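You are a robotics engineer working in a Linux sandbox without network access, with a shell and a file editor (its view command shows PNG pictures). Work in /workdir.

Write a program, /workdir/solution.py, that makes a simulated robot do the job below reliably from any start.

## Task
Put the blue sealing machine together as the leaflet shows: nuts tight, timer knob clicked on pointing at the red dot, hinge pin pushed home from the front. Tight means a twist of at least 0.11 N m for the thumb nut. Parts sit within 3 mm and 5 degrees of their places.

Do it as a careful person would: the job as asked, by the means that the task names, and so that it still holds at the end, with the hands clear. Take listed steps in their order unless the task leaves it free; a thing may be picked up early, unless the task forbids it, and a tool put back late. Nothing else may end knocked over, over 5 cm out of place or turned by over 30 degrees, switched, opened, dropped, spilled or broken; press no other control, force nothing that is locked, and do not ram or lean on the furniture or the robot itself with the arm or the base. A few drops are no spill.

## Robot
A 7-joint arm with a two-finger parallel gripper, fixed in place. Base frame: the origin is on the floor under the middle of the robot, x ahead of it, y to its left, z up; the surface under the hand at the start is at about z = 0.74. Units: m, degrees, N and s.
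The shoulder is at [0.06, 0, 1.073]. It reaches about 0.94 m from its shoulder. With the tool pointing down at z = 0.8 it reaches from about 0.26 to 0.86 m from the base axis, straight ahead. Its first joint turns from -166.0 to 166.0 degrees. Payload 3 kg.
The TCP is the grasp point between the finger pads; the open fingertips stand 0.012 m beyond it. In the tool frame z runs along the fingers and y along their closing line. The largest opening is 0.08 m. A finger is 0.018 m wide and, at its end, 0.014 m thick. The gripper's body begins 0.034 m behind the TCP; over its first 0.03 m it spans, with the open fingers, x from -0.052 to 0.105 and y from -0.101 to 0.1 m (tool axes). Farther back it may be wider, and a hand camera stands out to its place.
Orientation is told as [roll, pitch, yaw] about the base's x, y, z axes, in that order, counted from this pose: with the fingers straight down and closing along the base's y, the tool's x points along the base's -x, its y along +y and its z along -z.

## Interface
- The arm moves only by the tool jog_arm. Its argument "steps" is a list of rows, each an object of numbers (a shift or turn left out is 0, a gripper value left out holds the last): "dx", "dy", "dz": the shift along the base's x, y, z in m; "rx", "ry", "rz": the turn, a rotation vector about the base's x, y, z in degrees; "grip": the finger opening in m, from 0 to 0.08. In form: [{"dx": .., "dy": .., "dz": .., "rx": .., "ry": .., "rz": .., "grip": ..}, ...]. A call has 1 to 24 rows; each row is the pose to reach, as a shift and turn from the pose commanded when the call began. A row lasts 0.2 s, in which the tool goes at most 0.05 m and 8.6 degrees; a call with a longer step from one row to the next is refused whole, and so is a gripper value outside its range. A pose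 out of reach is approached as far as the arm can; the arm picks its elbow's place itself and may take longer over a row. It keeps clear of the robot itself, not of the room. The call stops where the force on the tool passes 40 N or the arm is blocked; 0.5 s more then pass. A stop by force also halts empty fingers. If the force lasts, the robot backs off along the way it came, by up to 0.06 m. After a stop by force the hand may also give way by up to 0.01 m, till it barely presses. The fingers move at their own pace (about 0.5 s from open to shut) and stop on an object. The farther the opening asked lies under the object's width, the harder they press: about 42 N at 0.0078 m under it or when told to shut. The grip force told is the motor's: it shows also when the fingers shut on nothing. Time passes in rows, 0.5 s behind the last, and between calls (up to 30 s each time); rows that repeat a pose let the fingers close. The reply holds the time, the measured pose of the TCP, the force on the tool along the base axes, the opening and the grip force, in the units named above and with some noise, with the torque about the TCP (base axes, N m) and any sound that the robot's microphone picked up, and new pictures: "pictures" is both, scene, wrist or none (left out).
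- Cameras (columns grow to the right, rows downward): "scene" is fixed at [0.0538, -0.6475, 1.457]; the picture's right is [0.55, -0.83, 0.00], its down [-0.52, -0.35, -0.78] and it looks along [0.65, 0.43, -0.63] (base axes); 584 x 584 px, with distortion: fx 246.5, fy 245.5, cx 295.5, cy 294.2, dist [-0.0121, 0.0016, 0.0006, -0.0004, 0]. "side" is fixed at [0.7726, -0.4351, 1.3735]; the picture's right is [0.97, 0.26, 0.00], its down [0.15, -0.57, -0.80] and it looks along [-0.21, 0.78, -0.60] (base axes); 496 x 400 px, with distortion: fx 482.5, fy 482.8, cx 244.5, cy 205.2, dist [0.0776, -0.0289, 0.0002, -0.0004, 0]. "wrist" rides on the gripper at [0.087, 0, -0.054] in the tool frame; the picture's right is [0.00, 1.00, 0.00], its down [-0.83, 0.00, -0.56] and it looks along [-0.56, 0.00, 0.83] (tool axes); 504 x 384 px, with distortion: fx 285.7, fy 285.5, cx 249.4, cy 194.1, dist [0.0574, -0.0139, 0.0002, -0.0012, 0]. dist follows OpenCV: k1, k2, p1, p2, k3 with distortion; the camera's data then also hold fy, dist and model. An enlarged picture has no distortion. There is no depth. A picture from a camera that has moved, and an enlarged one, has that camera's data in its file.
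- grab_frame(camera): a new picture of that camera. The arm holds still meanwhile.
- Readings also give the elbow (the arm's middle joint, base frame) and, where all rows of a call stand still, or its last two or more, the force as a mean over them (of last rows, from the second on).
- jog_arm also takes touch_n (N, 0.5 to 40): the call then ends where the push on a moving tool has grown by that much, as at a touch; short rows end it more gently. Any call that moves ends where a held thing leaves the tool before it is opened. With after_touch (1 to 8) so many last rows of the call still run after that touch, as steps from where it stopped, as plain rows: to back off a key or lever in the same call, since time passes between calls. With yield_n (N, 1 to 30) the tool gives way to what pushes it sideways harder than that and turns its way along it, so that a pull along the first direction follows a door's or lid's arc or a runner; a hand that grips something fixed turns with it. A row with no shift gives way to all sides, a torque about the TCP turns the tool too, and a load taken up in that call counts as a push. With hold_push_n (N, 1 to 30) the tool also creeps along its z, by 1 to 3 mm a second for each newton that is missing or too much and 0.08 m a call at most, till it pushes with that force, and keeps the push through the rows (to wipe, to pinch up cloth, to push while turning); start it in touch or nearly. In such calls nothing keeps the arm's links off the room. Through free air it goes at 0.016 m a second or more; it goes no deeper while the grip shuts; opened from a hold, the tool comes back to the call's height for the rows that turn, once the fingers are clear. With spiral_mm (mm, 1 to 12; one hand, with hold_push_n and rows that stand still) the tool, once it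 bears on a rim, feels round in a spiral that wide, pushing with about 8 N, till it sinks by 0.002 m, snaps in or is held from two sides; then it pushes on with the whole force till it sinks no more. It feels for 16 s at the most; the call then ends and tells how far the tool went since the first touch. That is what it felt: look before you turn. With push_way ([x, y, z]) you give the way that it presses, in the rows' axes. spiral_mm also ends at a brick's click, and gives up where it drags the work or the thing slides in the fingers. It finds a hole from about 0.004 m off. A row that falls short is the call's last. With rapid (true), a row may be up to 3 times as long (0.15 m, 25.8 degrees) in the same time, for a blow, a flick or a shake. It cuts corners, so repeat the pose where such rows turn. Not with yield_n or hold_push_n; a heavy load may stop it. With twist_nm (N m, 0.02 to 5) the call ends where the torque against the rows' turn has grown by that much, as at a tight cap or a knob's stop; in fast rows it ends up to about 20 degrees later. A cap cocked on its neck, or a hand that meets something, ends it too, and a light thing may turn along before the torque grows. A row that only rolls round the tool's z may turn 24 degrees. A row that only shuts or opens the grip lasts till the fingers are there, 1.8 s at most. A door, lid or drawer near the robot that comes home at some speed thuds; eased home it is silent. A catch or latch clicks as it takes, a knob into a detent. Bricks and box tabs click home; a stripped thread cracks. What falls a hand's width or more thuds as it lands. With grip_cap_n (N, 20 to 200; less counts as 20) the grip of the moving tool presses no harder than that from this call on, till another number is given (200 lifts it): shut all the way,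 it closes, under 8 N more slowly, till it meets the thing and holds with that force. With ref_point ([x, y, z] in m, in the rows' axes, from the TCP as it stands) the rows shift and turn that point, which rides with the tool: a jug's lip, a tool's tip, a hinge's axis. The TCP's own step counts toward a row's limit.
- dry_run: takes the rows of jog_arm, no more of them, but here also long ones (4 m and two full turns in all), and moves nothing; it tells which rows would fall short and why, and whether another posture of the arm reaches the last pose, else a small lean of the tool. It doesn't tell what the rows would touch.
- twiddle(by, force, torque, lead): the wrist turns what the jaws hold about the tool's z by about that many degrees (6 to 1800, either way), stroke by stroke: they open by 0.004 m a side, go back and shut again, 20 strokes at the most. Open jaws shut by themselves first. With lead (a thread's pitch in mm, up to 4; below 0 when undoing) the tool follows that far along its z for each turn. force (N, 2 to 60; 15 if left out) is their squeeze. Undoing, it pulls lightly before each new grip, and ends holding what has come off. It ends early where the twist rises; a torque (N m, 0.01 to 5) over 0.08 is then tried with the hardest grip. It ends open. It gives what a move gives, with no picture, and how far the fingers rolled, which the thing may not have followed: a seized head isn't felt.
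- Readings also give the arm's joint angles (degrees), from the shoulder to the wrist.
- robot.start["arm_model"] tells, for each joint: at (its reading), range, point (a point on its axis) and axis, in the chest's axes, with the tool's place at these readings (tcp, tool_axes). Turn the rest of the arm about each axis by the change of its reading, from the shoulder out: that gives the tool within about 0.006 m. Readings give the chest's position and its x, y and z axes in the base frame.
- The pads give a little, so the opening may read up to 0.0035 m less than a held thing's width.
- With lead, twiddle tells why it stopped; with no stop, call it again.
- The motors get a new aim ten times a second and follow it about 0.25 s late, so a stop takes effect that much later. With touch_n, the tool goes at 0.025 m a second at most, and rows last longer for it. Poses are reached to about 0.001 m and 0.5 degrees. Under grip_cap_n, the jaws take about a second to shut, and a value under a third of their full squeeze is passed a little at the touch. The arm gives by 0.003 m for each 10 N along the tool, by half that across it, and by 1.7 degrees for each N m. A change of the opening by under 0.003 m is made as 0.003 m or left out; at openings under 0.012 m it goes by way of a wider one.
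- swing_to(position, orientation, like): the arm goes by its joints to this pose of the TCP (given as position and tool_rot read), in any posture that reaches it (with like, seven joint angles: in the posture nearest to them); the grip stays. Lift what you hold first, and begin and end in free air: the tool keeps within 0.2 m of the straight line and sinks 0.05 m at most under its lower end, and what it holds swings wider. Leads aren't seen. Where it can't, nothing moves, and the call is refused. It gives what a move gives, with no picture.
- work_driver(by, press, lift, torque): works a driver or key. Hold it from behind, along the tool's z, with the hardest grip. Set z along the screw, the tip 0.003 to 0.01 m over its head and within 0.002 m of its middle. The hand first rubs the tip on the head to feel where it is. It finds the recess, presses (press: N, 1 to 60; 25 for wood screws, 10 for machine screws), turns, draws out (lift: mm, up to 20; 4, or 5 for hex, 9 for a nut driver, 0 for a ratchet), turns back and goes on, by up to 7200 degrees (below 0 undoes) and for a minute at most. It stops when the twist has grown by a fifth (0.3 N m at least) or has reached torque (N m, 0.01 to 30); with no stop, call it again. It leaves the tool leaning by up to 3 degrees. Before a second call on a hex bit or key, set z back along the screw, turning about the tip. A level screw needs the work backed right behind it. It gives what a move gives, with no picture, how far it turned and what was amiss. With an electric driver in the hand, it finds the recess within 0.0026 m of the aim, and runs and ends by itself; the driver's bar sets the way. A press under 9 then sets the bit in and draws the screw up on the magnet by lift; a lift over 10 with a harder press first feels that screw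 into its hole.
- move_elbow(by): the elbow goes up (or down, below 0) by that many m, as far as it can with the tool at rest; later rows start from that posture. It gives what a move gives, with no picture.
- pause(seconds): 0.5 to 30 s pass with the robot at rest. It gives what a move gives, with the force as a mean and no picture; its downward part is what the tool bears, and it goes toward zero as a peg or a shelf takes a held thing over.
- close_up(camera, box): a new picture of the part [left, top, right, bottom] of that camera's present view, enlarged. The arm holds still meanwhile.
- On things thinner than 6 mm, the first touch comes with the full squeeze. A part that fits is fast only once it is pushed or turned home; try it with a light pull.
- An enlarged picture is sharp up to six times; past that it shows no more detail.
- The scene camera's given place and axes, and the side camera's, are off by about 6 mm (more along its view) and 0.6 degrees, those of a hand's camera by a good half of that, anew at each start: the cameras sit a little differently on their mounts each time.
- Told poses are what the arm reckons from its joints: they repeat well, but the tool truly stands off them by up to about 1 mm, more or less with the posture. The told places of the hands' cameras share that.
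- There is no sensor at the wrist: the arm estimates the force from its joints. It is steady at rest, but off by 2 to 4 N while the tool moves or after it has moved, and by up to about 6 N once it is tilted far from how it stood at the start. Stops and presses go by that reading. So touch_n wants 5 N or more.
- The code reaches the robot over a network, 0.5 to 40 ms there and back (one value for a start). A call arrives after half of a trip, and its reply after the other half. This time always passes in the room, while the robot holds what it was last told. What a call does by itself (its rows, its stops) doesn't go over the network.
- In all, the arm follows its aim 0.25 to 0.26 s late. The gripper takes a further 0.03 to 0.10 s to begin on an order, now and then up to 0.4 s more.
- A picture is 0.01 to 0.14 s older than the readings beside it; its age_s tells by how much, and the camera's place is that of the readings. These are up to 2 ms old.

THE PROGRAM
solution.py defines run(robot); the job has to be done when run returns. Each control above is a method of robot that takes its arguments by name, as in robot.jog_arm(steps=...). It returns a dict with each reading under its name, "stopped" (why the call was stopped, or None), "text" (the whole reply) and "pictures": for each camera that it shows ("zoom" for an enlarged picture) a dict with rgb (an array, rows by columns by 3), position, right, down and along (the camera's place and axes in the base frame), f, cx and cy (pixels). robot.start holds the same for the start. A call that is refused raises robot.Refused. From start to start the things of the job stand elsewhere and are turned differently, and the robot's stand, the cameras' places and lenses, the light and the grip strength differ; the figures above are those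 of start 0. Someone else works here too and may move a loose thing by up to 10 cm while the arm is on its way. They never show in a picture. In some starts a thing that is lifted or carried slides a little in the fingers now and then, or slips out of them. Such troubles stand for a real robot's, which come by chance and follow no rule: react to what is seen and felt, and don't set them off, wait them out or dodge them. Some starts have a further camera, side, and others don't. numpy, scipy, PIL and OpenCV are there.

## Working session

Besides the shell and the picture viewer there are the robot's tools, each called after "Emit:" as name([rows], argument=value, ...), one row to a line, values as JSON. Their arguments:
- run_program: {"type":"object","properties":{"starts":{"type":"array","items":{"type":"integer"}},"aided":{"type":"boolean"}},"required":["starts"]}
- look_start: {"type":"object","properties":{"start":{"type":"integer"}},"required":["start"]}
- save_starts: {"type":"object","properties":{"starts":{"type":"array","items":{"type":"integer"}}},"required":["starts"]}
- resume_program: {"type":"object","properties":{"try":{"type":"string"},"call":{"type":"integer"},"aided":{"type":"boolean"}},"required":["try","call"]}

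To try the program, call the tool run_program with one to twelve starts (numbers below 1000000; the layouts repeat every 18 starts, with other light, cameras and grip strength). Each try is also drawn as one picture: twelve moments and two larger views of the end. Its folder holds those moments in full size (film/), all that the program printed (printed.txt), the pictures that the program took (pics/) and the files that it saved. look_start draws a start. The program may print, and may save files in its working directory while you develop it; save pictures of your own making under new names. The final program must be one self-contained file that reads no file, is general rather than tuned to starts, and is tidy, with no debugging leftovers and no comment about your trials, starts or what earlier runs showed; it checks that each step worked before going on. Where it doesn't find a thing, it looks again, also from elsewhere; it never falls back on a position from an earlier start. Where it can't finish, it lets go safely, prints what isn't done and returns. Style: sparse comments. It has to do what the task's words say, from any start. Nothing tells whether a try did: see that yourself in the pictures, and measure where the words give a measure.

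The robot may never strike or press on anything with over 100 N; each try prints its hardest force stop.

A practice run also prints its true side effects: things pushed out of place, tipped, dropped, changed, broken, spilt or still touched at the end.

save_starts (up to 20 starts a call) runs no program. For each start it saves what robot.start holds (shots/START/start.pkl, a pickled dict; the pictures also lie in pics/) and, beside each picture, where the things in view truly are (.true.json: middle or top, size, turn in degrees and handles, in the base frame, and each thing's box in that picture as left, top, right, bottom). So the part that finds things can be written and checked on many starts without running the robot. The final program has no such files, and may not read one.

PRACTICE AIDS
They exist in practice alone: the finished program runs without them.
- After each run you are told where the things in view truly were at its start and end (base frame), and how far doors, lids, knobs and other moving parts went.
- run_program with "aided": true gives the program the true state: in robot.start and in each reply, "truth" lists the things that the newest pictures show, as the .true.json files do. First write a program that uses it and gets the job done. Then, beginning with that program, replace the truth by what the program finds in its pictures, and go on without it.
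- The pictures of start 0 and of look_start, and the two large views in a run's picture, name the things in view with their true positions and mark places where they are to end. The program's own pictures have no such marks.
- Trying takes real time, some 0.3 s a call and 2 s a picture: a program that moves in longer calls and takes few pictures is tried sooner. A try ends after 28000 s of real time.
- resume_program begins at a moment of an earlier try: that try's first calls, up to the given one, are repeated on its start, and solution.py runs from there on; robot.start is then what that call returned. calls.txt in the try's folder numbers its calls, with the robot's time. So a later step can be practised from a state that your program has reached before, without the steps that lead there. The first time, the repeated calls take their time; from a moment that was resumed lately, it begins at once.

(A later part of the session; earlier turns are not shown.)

```bash
cd /workdir; cat src/g_handle.py
```

```text
# ---------------------------------------------------------------- keeping sight of things

def toppled(thing):
    return abs(roll_of(thing.pose)) > 9 if thing.kind.fold else tilt_of(thing.pose) > 30


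class Watcher(Bench):
    """Keeps the record of things true to what the camera shows."""

    def __init__(self, robot):
        super().__init__(robot)
        self.last_seen = {}

    def loose(self, kind):
        return [thing for thing in self.all_of(kind) if not thing.fitted]

    def lose(self, thing, near):
        self.things.remove(thing)
        self.held, self.last_seen[thing.kind] = None, near

    def views_of(self, *points, size=50):
        view = self.arm.look()
        return [view] + [self.arm.zoom(view, point, size) for point in points if view.inside(view.project(point), -15)]

    def refit_base(self, views, doubt=1.5):
        base = self.base
        pivot = pose(*self.arm.hand[:2, 3], base.pose[2, 3], yaw_of(base.pose))
        T, share = locate(views, BASE, base.pose, [doubt, doubt, 1, 0.15, 0.15, doubt / 3], self.bodies(base), pivot)
        if share > 0.45:
            self.move_base(T)
        return share > 0.45

    def move_base(self, T):
        change = T @ inv(self.base.pose)
        for thing in self.things:
            if thing.fitted or thing is self.base:
                thing.pose = change @ thing.pose

    def recover_base(self):
        for height, twist in ((150, 0), (230, 40), (230, -40), (180, 100)):
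            self.travel(self.viewpoint(self.base.middle, height, self.arm.bearing(self.base.middle) + twist))
            view = self.arm.look()
            if self.refit_base([view], 5):
                return
            found = detect(view, BASE, [pose(z=self.table + BED)], self.base.middle, 160)
            if found and found[0].merit > 0.3:
                return self.move_base(found[0].pose)
        raise Trouble("the base is nowhere to be seen")

    def close_view(self, thing, view):
        return self.arm.zoom(view, thing.middle, 70 + thing.kind.size) if thing.kind.size < 80 else view

    def look_at(self, thing, yaw):
        self.travel(self.viewpoint(thing.middle, 110 + max(0.0, thing.kind.size - 170) * 0.6, yaw), grip=80)
        view = self.arm.look()
        self.note_bare_table(view)
        return self.close_view(thing, view)

    def confirm(self, thing, yaw):
        """Checks from above that a thing still lies as noted. Returns the view that shows it."""
        kind = thing.kind
        if apply(inv(self.viewpoint(thing.middle, 110, yaw)), thing.middle)[0] < -25:
            yaw = self.arm.bearing(thing.middle)
        view = self.look_at(thing, yaw)
        lies = [pose(z=thing.pose[2, 3]) @ rotation_of(thing.pose)] if tilt_of(thing.pose) < 3 else []
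        found = detect(view, kind, lies, thing.middle, 22, self.bodies(thing), 2)
        self.merit_of([view], thing, [2, 2, 0.7, 0.3, 0.3, 1])
        best = max([thing] + found, key=lambda guess: guess.merit)
        note('confirm',kind.name,thing.pose,thing.merit,*[x for f in found[:1] for x in (f.pose,f.merit)])
        thing.pose = best.pose
        if best.merit < (0.35 if thing.studied else 0.45):
            self.lose(thing, thing.middle)
            return None
        for other in self.things:
            if other is not thing and other.kind.fold == 180 and not other.fitted and gap(other.pose, thing.pose)[0] < 60:
                T, share = locate([view], other.kind, other.pose, [1.5, 1.5, 0.7, 0.3, 0.3, 0.5], self.bodies(other))
                other.pose = T if share > 0.45 else other.pose
        return view

    def merit_of(self, views, thing, sigma):
        others = self.bodies(thing)
        thing.pose, share = locate(views, thing.kind, thing.pose, sigma, others)
        thing.merit = share * np.sqrt(np.mean([colour_merit(view, thing.kind, thing.pose, others) for view in views]))
        return thing.merit

    def study(self, thing):
        """Looks at a stray thing from two sides to learn how it lies. Returns it, if it is truly there."""
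        kind, bearing, views, guesses = thing.kind, self.arm.bearing(thing.middle), [], []
        level = apply(thing.pose, kind.shape.points)[:, 2].min()
        level = self.table if level < self.table + 7 or kind in (LEVER, HOLDER) else level
        for twist in (-35, 55):
            views.append(self.look_at(thing, bearing + twist))
            guesses += [guess for lie in kind.lies
                        for guess in detect(views[-1], kind, [raised(lie, level)], thing.middle, 28, self.bodies(), 3)[:1]]
            thing = max(guesses, key=lambda guess: guess.merit, default=None)
            if thing is None or thing.merit < 0.15:
                return None
        rolled = [Thing(kind, kind.rolled(thing.pose, roll)) for roll in kind.rolls]
        for guess in guesses + rolled:
            self.merit_of(views, guess, [2, 2, 3, 8, 2, 0.7] if kind.size > 80 else [2, 2, 3, 1.5, 1.5, 4])
        thing = max(guesses + rolled, key=lambda guess: guess.merit - 0.08 * (guess in rolled))
        note('study',kind.name,thing.pose,[round(float(g.merit),2) for g in guesses+rolled])
        thing.pose, thing.studied = squared(kind, thing.pose), True
        if not toppled(thing):
            thing.pose = kind.rolled(thing.pose, -roll_of(thing.pose))
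        return thing if thing.merit > 0.45 else None

    def outlooks(self, near):
        """Views of ever more of the table, beginning round a point."""
        arm, base = self.arm, self.base
        places = [(near, 170, 0), (near, 270, 0), (near, 200, 100), (near, 200, 175), (near, 200, -80)]
        places = [] if near is None else places
        places += [(apply(base.pose, [x, 0, -BED]) + 70 * unit(base.middle - arm.shoulder), 210, twist)
                   for x, twist in ((90, 175), (90, 90), (-110, 175), (-110, -80))]
        for point, height, twist in places:
            self.travel(self.viewpoint([*point[:2], self.table], height, arm.bearing(point) + twist), grip=80)
            yield arm.look()
        for (pitch, radius), turn in product(((10, 620), (20, 420)), (-45, -20, 5, 30, 50)):
            yield self.lookout(arm.bearing(base.middle) + turn, pitch, radius)

    def search(self, kind, near):
        """Finds a thing of this kind that isn't where it was, or hasn't been seen yet."""
        levels = (0,) if kind is HOLDER else (0, BED + 2) if kind.size < 80 else (0, RAILS, BED + 2)
        lies = [raised(lie, self.table + level) for level in levels for lie in kind.lies]
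        refuted = []
        for view in self.outlooks(near):
            eye = view.pose
            ahead = eye[:3, 3] + eye[:3, 2] * (self.table - eye[2, 3]) / eye[2, 2]
            found = [thing for lie in lies
                     for thing in detect(view, kind, [lie], ahead, eye[2, 3] - self.table, self.bodies(), 4)
                     if thing.merit > (0.38 if kind.size < 80 else 0.25) and self.plausible(thing, refuted)]
            for candidate in distinct(found)[:2]:
                note('candidate',kind.name,candidate.pose,candidate.merit)
                thing = self.study(candidate)
                if thing and self.plausible(thing):
                    return self.things.append(thing)
                refuted.append(candidate)

    def plausible(self, thing, refuted=()):
        x, y, z = apply(inv(self.base.pose), thing.middle)
        on_base = -172 < x < 132 and abs(y) < 44
        known = self.all_of(thing.kind) + list(refuted)
        return (on_base == (z > -5) and np.hypot(x, y) < 650
                and all(np.linalg.norm(thing.middle - other.middle) > 12 for other in known))

    def choose(self, kind):
        if kind in self.last_seen or not self.loose(kind):
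            self.search(kind, self.last_seen.pop(kind, None))
        if not self.loose(kind):
            raise Missing(f"no {kind.name} is to be seen")
        return min(self.loose(kind), key=lambda thing: (not thing.studied, self.radius(thing.pose)))


# ---------------------------------------------------------------- taking and setting down

LEANS = ([(0, 0)] + [(sign * pitch, 0) for pitch in (6, 12, 17, 22, 27) for sign in (-1, 1)]
         + list(product((-27, -22, -15, 0, 15, 22, 27), (-14, -7, 7, 14))))
TIPPINGS = [pose(pitch=pitch) for pitch in range(-24, 44)] + [pose(roll=roll) for roll in range(-46, 47)]


def tipping_for(in_hand):
    """The lean of the hand, close above the table, that brings what it holds nearest to upright."""
    return max(TIPPINGS, key=lambda T: T[2, :3] @ in_hand[:3, 2])


def gape(thing, aside=0):
    return round(GRIPS[thing.kind].width + (16 if toppled(thing) and thing.kind.fold else 7) + 2 * abs(aside))


def cheapest(options):
    return min(options, key=lambda option: option[0], default=(np.inf, None))


class Handler(Watcher):
    """Takes parts in a hold that suits their seat, and watches them in the fingers."""

    def __init__(self, robot):
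        super().__init__(robot)
        self.misses = []  # hand poses at which a grasp has failed

    def holds(self, thing):
        """Hand poses in the part's frame, with their costs."""
        kind, grip = thing.kind, GRIPS[thing.kind]
        for (cost, x, yaw), (pitch, roll) in product(grip.holds, LEANS):
            if kind.size > 80:
                corner = 9.6 * abs(np.sin(np.radians(pitch))) * (1.0 if kind is COVER else 0.4)
                depth = grip.depth + corner - grip.width / 2 * abs(np.tan(np.radians(roll)))
                yield cost + abs(pitch) / 2 + (MAKESHIFT + abs(roll) if roll else 0), pose(x, 0, depth, yaw, pitch, roll) @ pose(z=TIP)
                continue
            if not roll or kind is HOLDER:
                hold = pose(roll=1.3 * roll) @ pose(x, 0, grip.depth + 6, yaw, pitch) @ pose(z=TIP - 6)
                yield cost + abs(pitch) / 2 + abs(roll) / 4, hold
            if not kind.fold:
                yield MAKESHIFT + abs(pitch) / 2 + abs(roll), pose(x, 0, 16.5, yaw + 5, pitch, 0.75 * roll) @ pose(z=TIP - 6)

    def righting_holds(self, thing):
        """Holds on a toppled part: the nearer to upright the hand can then tip it, the better."""
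        if thing.kind.fold:
            spine = pose(*thing.middle) @ rotation_of(thing.pose) @ pose(roll=-roll_of(thing.pose))
            hands = [(abs(x) / 4, spine @ pose(x, 0, 0, yaw, pitch, roll) @ pose(z=TIP - 12)) for x, yaw, pitch, roll
                     in product((0, -22, 22, -60, 60), (0, 180), (0, -15, 15), (0, -9, 9, -18, 18))]
        else:
            yaws = heading(thing.pose[:3, 2]) + np.arange(0, 360, 180 if tilt_of(thing.pose) < 150 else 20)
            hands = [(0, pose(*thing.middle, yaw, pitch) @ pose(z=TIP - 6)) for yaw in yaws for pitch in (-24, -12, 0, 15, 30, 43)]
        for cost, hand in hands:
            in_hand = inv(hand) @ thing.pose
            tipped = tipping_for(in_hand)
            yield MAKESHIFT + cost + tilt_of(tipped @ in_hand) + (tilt_of(hand) ** 2 + tilt_of(tipped) ** 2) / 300, inv(in_hand)

    def unhindered(self, thing, hold):
        """The hold, raised until the fingertips clear what the part lies on."""
        width, T = GRIPS[thing.kind].width, thing.pose @ hold
        limit = 14 if thing is self.held or toppled(thing) and thing.kind.fold else 5
        tips = skin(-9.6, 9.6, width / 2, width / 2 + 18, -TIP, 2 - TIP, 4, 0)
        overlap = -self.room(T, np.vstack([tips, tips * [1, -1, 1, 1]]), [thing]) - 0.1
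        return inv(thing.pose) @ raised(T, np.clip(overlap, 0, limit))

    def awkwardness(self, T):
        return abs(self.arm.twist(T) - 30) / 60 + max(0.0, 25 - self.arm.slack(T)) / 6 if self.within_reach(T) else np.inf

    def tightness(self, T, thing, aside=0):
        """A cost for the lack of room round the hand, infinite where it doesn't fit."""
        cloud = np.vstack([hand_skin(gape(thing, k)) for k in {0, aside / 2, aside}])
        body, but = cloud[:, 3] > 3, [] if thing.kind is HOLDER else [thing]
        room = self.room(T, cloud[body], but)
        if room < -3 or self.room(raised(T, 0.8), cloud[~body], but) < 0:
            return np.inf
        return max(0.0, 8 - room) / 3 + 6 * max(0.0, -room)

    def effort(self, thing, place, hold, aside=0):
        """The cost of holding a part at a place, and for the pin also at the other end of its travel."""
        total = 0.0
        for back in (0, PIN_TRAVEL) if thing.kind in (PIN, HOLDER) else (0,):
            T = place @ pose(-back, aside) @ hold
            total += self.awkwardness(T)
            total += self.tightness(T, thing, aside) if total < np.inf else 0
        return total

    def best_seat(self, thing, hold, seats):
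        hold = inv(squared(PIN, inv(hold))) if thing.kind is HOLDER else hold
        places = [(self.base.pose @ raised(seat, GRIPS[thing.kind].drop), seat) for seat in seats]
        bounds = [self.awkwardness(place @ hold) + tilt_of(seat) for place, seat in places]
        best = np.inf, None
        for k in np.argsort(bounds):
            if bounds[k] < best[0]:
                place, seat = places[k]
                best = cheapest([best, (self.effort(thing, place, hold) + tilt_of(seat), seat)])
        return best

    def misses_at(self, T):
        return sum(np.linalg.norm(T[:3, 3] - M[:3, 3]) < 32 and abs(T[:3, 1] @ M[:3, 1]) > 0.9 for M in self.misses)

    def plan(self, thing, seats=()):
        """The best hold for taking a part to one of its seats or, without seats, for lifting it at all.

        Where room is short the hand stands aside, and the closing fingers sweep the part over.
        """
        holds = [(cost + 30 * self.misses_at(thing.pose @ hold), hold) for cost, hold
                 in (self.righting_holds if toppled(thing) else self.holds)(thing) if cost < MAKESHIFT or not seats]
        options = [(cost + abs(aside) / 3, hold, aside) for cost, hold in holds
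                   for aside in ((0, -12, 12, -24, 24) if thing.kind.fold == 180 else (0,))]
        bounds = [cost + self.awkwardness(thing.pose @ pose(y=aside) @ hold) for cost, hold, aside in options]
        best = 45 if seats else np.inf, None
        for k in np.argsort(bounds):
            if bounds[k] < best[0]:
                cost, hold, aside = options[k]
                hold = self.unhindered(thing, hold)
                cost += self.effort(thing, thing.pose, hold, aside)
                cost += self.best_seat(thing, hold, seats)[0] if seats and cost < best[0] else 0
                best = cheapest([best, (cost, (hold, aside))])
        return best[1]

    def take(self, thing, view, hold, aside):
        arm, kind, width = self.arm, thing.kind, GRIPS[thing.kind].width
        self.travel(raised(thing.pose @ pose(y=aside) @ hold, 38), grip=gape(thing, aside))
        views = self.views_of(apply(thing.pose @ hold, [0, 0, -8]), size=60) + [view]
        sigma = [1.5, 1.5, 1.2, 0.5, 0.5, 1.0 if kind.fold or toppled(thing) else 0.01]
        T, share = locate(views, kind, thing.pose, sigma, self.bodies(thing))
        if share < 0.35 or locate(views[:-1], kind, T, np.full(6, 0.3), self.bodies(thing))[1] < 0.25:
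            self.lose(thing, thing.middle)
            raise Trouble(f"the {kind.name} doesn't show as it should")
        T = T if kind.fold else untwisted(T, thing.pose) if toppled(thing) else T
        thing.pose = T
        target = T @ pose(y=aside) @ self.unhindered(thing, hold)
        grounded = apply(target, self.cloud()[:, :3])[:, 2].min() < self.table + 1
        self.misses.append(target)
        arm.move(raised(target, 20), speed=100)
        if arm.move(raised(target, -4 * grounded), speed=12 if grounded else 20, touch=7, free=False) or grounded:
            if gap(arm.hand, target)[0] > 5:
                raise Trouble(f"the fingers met something beside the {kind.name}")
            arm.move(raised(arm.goal, arm.hand[2, 3] - arm.goal[2, 3] + (0.25 if kind is WIRE else 0.6)), free=False)
        arm.grip(0)
        note('take',kind.name,'hold',hold,aside,'err',inv(target)@arm.hand,arm.opening,arm.reply['finger_force'],'slack',arm.slack(target))
        square = abs(arm.opening + 0.9 - width) < 2.4
        if not (square or toppled(thing) and arm.opening > 2):
            raise Trouble(f"the fingers didn't close on the {kind.name}")
        self.misses.pop()
        self.held, self.in_hand = thing, inv(arm.hand) @ thing.pose
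        if square and kind in (LEVER, COVER) and abs(roll_of(self.in_hand)) < 35:
            self.in_hand = kind.rolled(self.in_hand, -roll_of(self.in_hand))
        self.in_hand[1, 3] -= apply(self.in_hand, kind.middle)[1]
        if kind is HOLDER:
            self.held, thing.kind = Thing(PIN, thing.pose), EMPTY_HOLDER
            self.things.append(self.held)
            self.in_hand = squared(PIN, self.in_hand)
            arm.move(pose(*-PIN_TRAVEL * thing.pose[:3, 0]) @ arm.goal, speed=30, free=False)
            note('drawn',arm.force)

    def still_held(self):
        return self.held is not None and self.arm.opening > 0.4 * GRIPS[self.held.kind].width

    def held_views(self, *marks):
        points = apply(self.in_hand, [(-7, 0, 0), (22, 0, 0)]) if self.held.kind is PIN else [(-8, 0, -8)]
        return self.views_of(*marks, *apply(self.arm.hand, points))

    def refit_held(self, views):
        """Measures how the part sits in the fingers. Returns how far it has slid."""
        thing, hand = self.held, views[0].hand
        if not self.still_held():
            raise Trouble(f"the {thing.kind.name} has left the fingers")
        spin, fits = 0.5 if thing.kind.fold else 0.01, []
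        for sigma in ([0.8, 0.4, 0.6, 1, 1, spin], [4, 0.6, 3, 3, 7, 2 * spin], [9, 1, 5, 5, 16, 4 * spin]):
            fits.append(locate(views, thing.kind, hand @ self.in_hand, sigma, self.bodies(thing), hand @ pose(z=-6)))
            if fits[-1][1] > 0.7:
                break
        T, share = fits[np.argmax([share - 0.1 * k for k, (_, share) in enumerate(fits)])]
        if share < 0.3:
            raise Trouble(f"the {thing.kind.name} can't be made out in the fingers")
        before, self.in_hand = self.in_hand, inv(hand) @ T
        return np.linalg.norm(apply(before - self.in_hand, thing.kind.shape.points), axis=1).max()

    def release(self, rise=45):
        thing = self.held
        thing.pose, self.held = self.arm.hand @ self.in_hand, None
        self.arm.grip(self.arm.opening + 8)
        if rise:
            self.arm.move(raised(self.arm.goal, rise), speed=90, dwell=1)
        return thing

    def free_places(self, kind):
        """Level poses on bare table within easy reach, the nearest first."""
        cells = self.cells[::5, ::5].reshape(-1, 2)
        radius = np.linalg.norm(cells - self.arm.shoulder[:2], axis=1)
        cells = cells[(radius > 400) & (radius < 700) & self.is_bare(cells)]
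        half = max(kind.size / 2 + 8, 38)
        patch = skin(-half, half, -38, 38, 3, 3, 8, 0)[::2]
        for cell in sorted(cells, key=lambda c: np.linalg.norm(c - self.arm.hand[:2, 3])):
            for turn in (0, 180, 45, -135, -45, 135, 90, -90):
                T = pose(*cell, self.table, self.arm.bearing(cell) + turn)
                if self.is_bare(apply(T, patch[:, :3])).all() and self.room(T, patch) > 2:
                    yield T

    def putting_poses(self, seats):
        """Hand poses that set the held part on bare table as near upright as can be, each with
        whether it could then be taken as is wanted."""
        thing, kind, hold = self.held, self.held.kind, inv(self.in_hand)
        tipped, cloud = tipping_for(self.in_hand), hand_skin(gape(thing))
        lean = tipped @ self.in_hand
        lowest = min(apply(lean, kind.shape.points)[:, 2].min(), (apply(tipped, cloud[:, :3])[:, 2] - cloud[:, 3]).min())
        leans = [kind.lies[0]] if kind is PIN or tilt_of(lean) < (16 if kind.fold else 8) else []
        leans.append(raised(lean, 0.4 - lowest))
        for lean, place in product(leans, islice(self.free_places(kind), 600)):
            thing.pose = place @ pose(*-apply(lean, kind.middle)[:2]) @ lean
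            target = thing.pose @ self.unhindered(thing, hold)
            if self.within_reach(target, 25) and self.tightness(target, thing) < np.inf:
                yield target, lean is leans[0] and (tilt_of(lean) > 8 or self.plan(thing, seats) is not None)

    def set_down(self, seats=()):
        arm, thing, chosen = self.arm, self.held, None
        for target, handy in islice(self.putting_poses(seats), 40):
            chosen = target if handy or chosen is None else chosen
            if handy:
                break
        if chosen is None:
            raise Trouble(f"there is no room to set the {thing.kind.name} down")
        note('set down',chosen,chosen@self.in_hand)
        self.travel(raised(chosen, 18))
        if arm.move(raised(chosen, 0.5), speed=15, touch=6, free=False):
            arm.move(raised(arm.goal, 0.5), free=False)
        self.release()
        if tilt_of(thing.pose) > 8:
            self.lose(thing, thing.middle)
        else:
            thing.pose, thing.studied = pose(*thing.pose[:2, 3], self.table, yaw_of(thing.pose)) @ thing.kind.lies[0], True

    def make_room(self, thing):
        """Moves away a loose part that keeps the fingers from this one."""
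        others = [other for other in self.things if other.kind in GRIPS and other.kind is not HOLDER
                  and not other.fitted and other is not thing]
        for other in sorted(others, key=lambda other: np.linalg.norm(other.middle - thing.middle) - other.kind.size / 4)[:2]:
            self.things.remove(other)
            freed = self.plan(thing)
            self.things.append(other)
            view = freed and self.confirm(other, self.arm.bearing(other.middle))
            way = view and self.plan(other)
            if way:
                self.take(other, view, *way)
                return self.set_down()
        self.lose(thing, thing.middle)
        raise Trouble(f"the {thing.kind.name} can't be taken as it lies")

    def fetch(self, kind, seats):
        """Ends with a part of this kind in the fingers, and returns the seat that suits the hold."""
        for _ in range(9):
            if self.held and self.held.kind is kind and tilt_of(self.in_hand) < 32:
                cost, seat = self.best_seat(self.held, inv(self.in_hand), seats)
                if cost < np.inf:
                    return seat
            if self.held:
                self.set_down(seats)
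            thing = self.choose(HOLDER if kind is PIN and not self.all_of(EMPTY_HOLDER) else kind)
            direct = self.plan(thing, seats)
            view = self.confirm(thing, yaw_of(thing.pose @ direct[0]) if direct else self.arm.bearing(thing.middle))
            if view is None:
                continue
            direct = self.plan(thing, seats)
            way = direct or self.plan(thing)
            if not way:
                self.make_room(thing)
                continue
            self.take(thing, view, *way)
            if not direct:
                self.set_down(seats)
        raise Trouble(f"no hold on the {kind.name} suits its seat")
```

```bash
cd /workdir; cat src/h_job.py
```

```text
# ---------------------------------------------------------------- the assembly

NUT_SEAT, NUT_TRAVEL, LEAD = 4.1, 4.6, 0.8


class Job(Handler):
    def __init__(self, robot):
        super().__init__(robot)

        def either_way(y, z):
            return [pose(0, y, z, yaw, 0, roll) for yaw in (0, 180) for roll in (0, -4, 4, -8, 8)]

        self.steps = [(BAR, self.lay, either_way(0, 0)), (WIRE, self.lay, either_way(0, 5)), (COVER, self.lay, either_way(0, 0))]
        self.steps += [(PLATE, self.lay, either_way(y, 1.1)) for y in (25.5, -25.5)]
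        self.steps += [(NUT, self.screw_on, [pose(x, y, NUT_SEAT, yaw) for yaw in range(0, 360, 15)]) for x, y in STUDS]
        self.steps += [(COVER, self.check_cover, [])]
        self.steps += [(KNOB, self.click_on, [pose(111, -29, 0.5)]), (LEVER, self.lay, [pose(-145, 0, 28)]),
                       (PIN, self.push_in, [pose(-145, -20.6, 28, 90)])]
        self.begun = None  # a part that is on the machine but not yet fast

    def assemble(self):
        if self.base is None:
            self.survey()
        while self.steps:
            kind, fit, seats = self.steps[0]
            for attempt in range(8):
                try:
                    note('STEP',len(self.steps),kind.name); checkpoint(self)
                    if attempt:
                        self.regroup(seats, regrip=attempt % 2 == 0)
                    fit(kind, seats)
                    break
                except Trouble as trouble:
                    note('TROUBLE',trouble)
                    self.caution = self.caution + 6 if isinstance(trouble, Bump) else self.caution / 2
                    if attempt == 7 or isinstance(trouble, Missing):
                        raise
            self.steps.pop(0)
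            self.begun, self.caution, self.misses = None, 0.0, []

    def regroup(self, seats, regrip):
        if self.held and not self.still_held():
            self.lose(self.held, self.arm.hand[:3, 3])
        if not self.held:
            self.arm.grip(self.arm.opening + 8)
            return
        self.travel(self.aloft(self.arm.goal))
        with suppress(Trouble):
            self.refit_held(self.held_views())
        if regrip:
            self.set_down(seats)

    def withdraw(self):
        self.regroup((), regrip=True)
        self.travel(self.drawn_in(raised(self.aloft(self.arm.goal), 60), 60), grip=80)

    def hand_for(self, seat):
        return self.base.pose @ seat @ inv(self.in_hand)

    def held_at(self, seat):
        return inv(self.base.pose @ seat) @ self.arm.hand @ self.in_hand

    def line_up(self, seat, mark):
        """Brings the held part to a pose on the base, watching both. mark is a point of the base to enlarge."""
        arm = self.arm
        aside = 55 * np.sign(apply(inv(self.base.pose), arm.shoulder)[1]) if self.held.kind is LEVER else 0
        self.travel(self.hand_for(pose(0, aside, 45) @ seat))
        above = self.held_views(apply(self.base.pose, mark))
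        self.refit_held(above)
        if not self.refit_base(above, 3):
            self.recover_base()
            self.travel(self.hand_for(raised(seat, 45)))
            above = []
        for lift in (4, 0, 0):
            target = self.hand_for(raised(seat, lift))
            if not self.within_reach(target, 2) or self.tightness(target, self.held) == np.inf:
                raise Trouble(f"the {self.held.kind.name} has slid too far in the fingers")
            arm.move(target, speed=70, dwell=1)
            views = self.held_views(apply(self.base.pose, mark))
            slid = self.refit_held(views)
            self.refit_base(views + above)
            if slid < 2:
                break
        arm.settle(self.hand_for(seat))
        note('lined',self.held_at(seat),'slack',arm.slack(arm.hand))

    def misplacement(self, thing, seat, views):
        """Measures a part that has been let go. Returns how far it is from its seat, in mm and degrees."""
        kind = thing.kind
        thing.pose = self.base.pose @ seat
        self.refit_base(views)
        lean, place = 60 / (kind.size + 30), self.base.pose @ seat
        sigma = [1.5, 1.0, 1.5, 0.01 if kind is PIN else 1.0, lean, 2 * lean if kind.fold else 0.01]
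        thing.pose, share = locate(views, kind, place, sigma, self.bodies(thing))
        note('INSPECT',kind.name,inv(place)@thing.pose,share)
        if share < 0.3:
            return np.inf, np.inf
        return np.linalg.norm(thing.middle - apply(place, kind.middle)), gap(thing.pose, place)[1]

    def inspect(self, thing, seat, within=2.2):
        """Books a part as fitted if it is seen to sit in its place."""
        middle = apply(self.base.pose @ seat, thing.kind.middle)
        for twist in (None, 0, 70):
            if twist is not None:
                self.travel(self.viewpoint(middle, 60 + thing.kind.size / 4, self.arm.bearing(middle) + twist), grip=80)
            off, turned = self.misplacement(thing, seat, self.views_of(middle, size=40 + thing.kind.size))
            if off < within and turned < 3.5:
                thing.pose, thing.fitted = self.base.pose @ seat, True
                return True
        return False

    def lies_in_place(self, thing, seats):
        seat = min((seat for seat in seats if not tilt_of(seat)), key=lambda seat: gap(thing.pose, self.base.pose @ seat)[1])
        return max(gap(thing.pose, self.base.pose @ seat)) < 4 and self.inspect(thing, seat)

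    def lay(self, kind, seats):
        if not self.held and self.lies_in_place(self.choose(kind), seats):
            return
        arm, seat = self.arm, self.fetch(kind, seats)
        end = np.sign(apply(seat @ inv(self.in_hand), [-90, 0, 0])[0])
        mark = {PLATE: (55 * end, seat[1, 3], 15), COVER: (80 * end, 0, 12)}.get(kind, (95 * end, 0, 14))
        self.line_up(raised(seat, {COVER: 10, LEVER: 34}.get(kind, 17 - seat[2, 3])), mark)
        cloud, top = hand_skin(round(arm.opening + 8)), GRIPS[kind].drop
        drops = np.arange(0.2 + tilt_of(seat) / 4, top, 0.3)
        drop = next((z for z in drops if self.room(self.hand_for(raised(seat, z)), cloud) > 0.2), top)
        arm.move(self.hand_for(raised(seat, drop)), speed=10, touch=6, free=False)
        self.refit_held(self.held_views(apply(self.base.pose, mark)))
        at = self.held_at(seat)
        note('lay',drop,at,arm.force,arm.reply['stopped'])
        if (apply(at, kind.middle) - kind.middle)[2] > drop + 2 or tilt_of(at) > 3:
            raise Trouble(f"the {kind.name} doesn't go down")
        thing = self.release(70)
        if not self.inspect(thing, pose(*seat[:3, 3], yaw_of(seat))):
            self.lose(thing, thing.middle)
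            raise Trouble(f"the {kind.name} doesn't sit in its place")

    # ------------------------------------------------------------ thumb nuts

    def slip_on(self, seat, below):
        """Lowers the held part over its stud or shaft, to less than `below` mm above its seat."""
        arm = self.arm
        arm.move(self.hand_for(raised(seat, 1.5)), speed=7, touch=6, free=False)
        for feel in (False, True):
            if feel:
                arm.feel_down()
            self.refit_held(self.views_of(apply(arm.hand, [0, 0, -8])))
            note('slip on',self.held_at(seat),arm.force)
            if self.held_at(seat)[2, 3] < below:
                return
        raise Trouble(f"the {self.held.kind.name} doesn't go on")

    def start_nut(self, seats):
        seat = self.fetch(NUT, seats)
        self.line_up(raised(seat, 18 - NUT_SEAT), (*seat[:2, 3], 14))
        self.slip_on(seat, NUT_TRAVEL + 2.5)
        self.begun = self.release(rise=0)
        self.begun.fitted = True

    def nut_height(self, nut, seat):
        views = self.views_of(nut.middle)
        self.refit_base(views)
        T, _ = locate(views, NUT, nut.pose, [0.15, 0.15, 2, 0.2, 0.2, 0.01], self.bodies(nut))
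        height = (inv(self.base.pose @ seat) @ T)[2, 3]
        nut.pose = self.base.pose @ raised(seat, height)
        return height

    def stroke(self, nut):
        """Hand poses 10 degrees apart that turn a nut clockwise, leaning only where room or reach is short."""
        longest, centre = [], apply(nut.pose, [0, 0, 14.5])
        for lean in (0, -7, 7, -13, 13, -18, 18, -23, 23):
            run = []
            for twist in range(180, -91, -10):
                T = pose(z=abs(lean) / 6) @ pose(*centre, self.arm.bearing(centre) + twist, lean) @ pose(z=TIP - 6)
                run = run + [T] if self.within_reach(T, 6) and self.tightness(T, nut) < 4 else []
                longest = max(longest, run, key=len)
            if len(longest) > 8:
                break
        if len(longest) < 5:
            raise Trouble("there is no room to turn the thumb nut")
        return longest[max(0, len(longest) - 18):][:17]

    def screw_on(self, kind, seats):
        if self.begun:
            self.travel(raised(self.stroke(self.begun)[0], 25), grip=26)
            self.refit_base(self.views_of(), 3)
        else:
            self.start_nut(seats)
        arm, nut, seat, forced = self.arm, self.begun, seats[0], 0
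        for count in range(14):
            height, stroke = self.nut_height(nut, seat), self.stroke(nut)
            note('nut height',height,len(stroke),stroke[0])
            if height < -2.2:
                self.lose(nut, nut.middle)
                self.begun = None
                raise Trouble(f"the {kind.name} has not taken the thread")
            if count == 0 and min(gap(arm.hand, T)[1] for T in stroke) > 7:
                self.travel(raised(stroke[0], 22), grip=26)
                arm.move(stroke[0], speed=40)
            forced += self.tighten(stroke) if height < 0.9 else 0
            if forced > 1:
                break
            for _ in range(round(np.clip(36 * (height - 0.1) / LEAD, 16, 64) / (len(stroke) - 1))):
                arm.move(*self.way_back(stroke), spin=True)
                arm.sweep(stroke[::-2][::-1], 13, 26)
        else:
            raise Trouble(f"the {kind.name} doesn't come tight")
        arm.move(raised(arm.goal, 30), speed=90, dwell=1)
        if not self.inspect(nut, seat):
            raise Trouble(f"the {kind.name} doesn't sit in its place")

    def way_back(self, stroke):
        nearest = np.argmin([gap(self.arm.hand, T)[1] for T in stroke])
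        return stroke[:max(nearest, 1):2][::-1]

    def tighten(self, stroke):
        """Turns with the hardest grip. A tight nut stays behind, and its corners force the fingers apart."""
        arm, forced = self.arm, 0
        arm.move(*self.way_back(stroke), spin=True)
        arm.grip(0)
        narrowest = arm.opening
        log=[]
        for T in stroke[1:]:
            arm.move(T, free=False)
            log.append((round(arm.opening,1),arm.reply['torque'][2]))
            narrowest = min(narrowest, arm.opening)
            forced += arm.opening > narrowest + 0.55
            if forced == 2:
                break
        note('tighten',log,arm.reply['finger_force'],'crack' in arm.heard)
        arm.grip(26)
        return forced

    def check_cover(self, kind, seats):
        """Nothing but the plates keeps the cover from creeping lengthwise; if it has, it is slid back."""
        arm, cover = self.arm, self.all_of(kind)[0]
        holds = [pose(0, 0, 5.5 + abs(pitch) / 6, yaw, pitch) @ pose(z=TIP) for yaw in (0, 180) for pitch in (0, -6, 6)]
        hold = min(holds, key=lambda hold: self.awkwardness(cover.pose @ hold) + tilt_of(hold))
        self.travel(self.freed(raised(cover.pose @ hold, 70)), grip=gape(cover))
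        views = self.views_of(apply(cover.pose @ hold, [-80, 0, -TIP]), size=70)
        self.refit_base(views)
        T, share = locate(views, kind, cover.pose, [8, 1, 0.5, 0.3, 0.3, 0.5], self.bodies(cover))
        crept = (inv(cover.pose) @ T)[0, 3]
        note('crept',crept,share)
        if share > 0.4 and abs(crept) > 2:
            start = cover.pose @ pose(crept) @ hold
            arm.move(raised(start, 20), speed=100)
            arm.move(start, speed=20, touch=7, free=False)
            arm.grip(0)
            self.slide(cover.pose @ hold)
            note('slid',inv(cover.pose@hold)@arm.hand,arm.force,arm.opening)
            arm.grip(gape(cover))
            raise Trouble(f"the {kind.name} has crept from its place")

    # ------------------------------------------------------------ push fits

    def press_home(self, way, limit):
        """Pushes on by small steps until something snaps in, or the force reaches a limit."""
        arm, before = self.arm, self.arm.force
        for _ in range(24):
            note('press',arm.hand,arm.force)
            if arm.snapped() or (before - arm.force) @ way > limit:
                break
            arm.move(pose(*0.8 * way) @ arm.goal, free=False)
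        return arm.snapped()

    def click_on(self, kind, seats):
        arm = self.arm
        if not self.begun:
            seat = self.fetch(kind, seats)
            self.line_up(raised(seat, 12), (111, -29, 10))
            arm.heard = ""
            self.slip_on(seat, 4)
            arm.move(self.hand_for(raised(seat, 0.5)), speed=7, free=False)
            if not self.press_home(-self.base.pose[:3, 2], 30):
                raise Trouble(f"the {kind.name} doesn't click on")
            self.begun = self.release(40)
            self.begun.fitted = True
        if not self.inspect(self.begun, seats[0]):
            self.set_pointer(self.begun, seats[0])
            raise Trouble(f"the {kind.name} doesn't point at the red dot")

    def set_pointer(self, knob, seat):
        arm, place = self.arm, self.base.pose @ seat
        error = np.clip(yaw_of(inv(place) @ knob.pose), -15, 15)
        start = place @ pose(yaw=error) @ inv(self.in_hand)
        self.travel(raised(start, 22), grip=28)
        arm.move(start, speed=20, touch=7, free=False)
        arm.grip(14)
        arm.move(self.hand_for(seat), free=False, dwell=1)
        note('set pointer',error,arm.reply['torque'])
        arm.grip(28)
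        arm.move(raised(arm.goal, 40), speed=90, dwell=1)

    def slide(self, target):
        """Goes gently toward a pose, until it is reached or a touch repeats at the same place."""
        for _ in range(5):
            before = self.arm.hand
            if not self.arm.move(target, speed=10, touch=6, free=False) or gap(before, self.arm.hand)[0] < 0.8:
                break
            note('touch',self.arm.hand,self.arm.force)

    def start_pin(self, seats):
        arm, seat = self.arm, self.fetch(PIN, seats)
        self.line_up(seat @ pose(-PIN_TRAVEL - 4), seat[:3, 3])
        for rise in (0, 2, -2, 4, -4):
            arm.move(self.hand_for(seat @ pose(-PIN_TRAVEL, 0, rise)), speed=20, dwell=1)
            self.slide(self.hand_for(seat @ pose(-17, 0, rise)))
            note('pin in',rise,self.held_at(seat),arm.force)
            if self.held_at(seat)[0, 3] > -24 and self.still_held():
                self.begun = self.release(rise=0)
                self.begun.fitted = True
                return
            arm.move(self.hand_for(seat @ pose(-PIN_TRAVEL - 4, 0, rise)), speed=20, free=False)
            views = self.held_views()
            self.refit_held(views)
            self.refit_base(views)
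        raise Trouble("the hinge pin doesn't find its hole")

    def push_in(self, kind, seats):
        """The pin is let go part of the way in, so that the holes line it up, and pushed on by its end."""
        arm, seat = self.arm, seats[0]
        if self.begun:
            self.travel(self.hand_for(seat @ pose(-PIN_TRAVEL)))
        else:
            self.start_pin(seats)
            arm.move(self.hand_for(seat @ pose(-PIN_TRAVEL)), speed=40)
        arm.grip(2)
        self.slide(self.hand_for(seat))
        note('pushed',inv(self.base.pose@seat)@arm.hand,arm.force,arm.snapped())
        arm.move(pose(*-4 * (self.base.pose @ seat)[:3, 0]) @ arm.goal, speed=20)
        arm.move(raised(arm.goal, 25), raised(self.hand_for(seat), 55), speed=90, grip=60, dwell=1)
        if not self.inspect(self.begun, seat, 1.3):
            raise Trouble(f"the {kind.name} isn't home")


def run(robot):
    job = Job(robot)
    try:
        job.assemble()
    except Trouble as trouble:
        print(f"Gave up: {trouble}. Not fitted: {', '.join(kind.name for kind, _, _ in job.steps)}.")
    try:
        job.withdraw()
    except Trouble as trouble:
        print(f"Could not withdraw: {trouble}.")
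```

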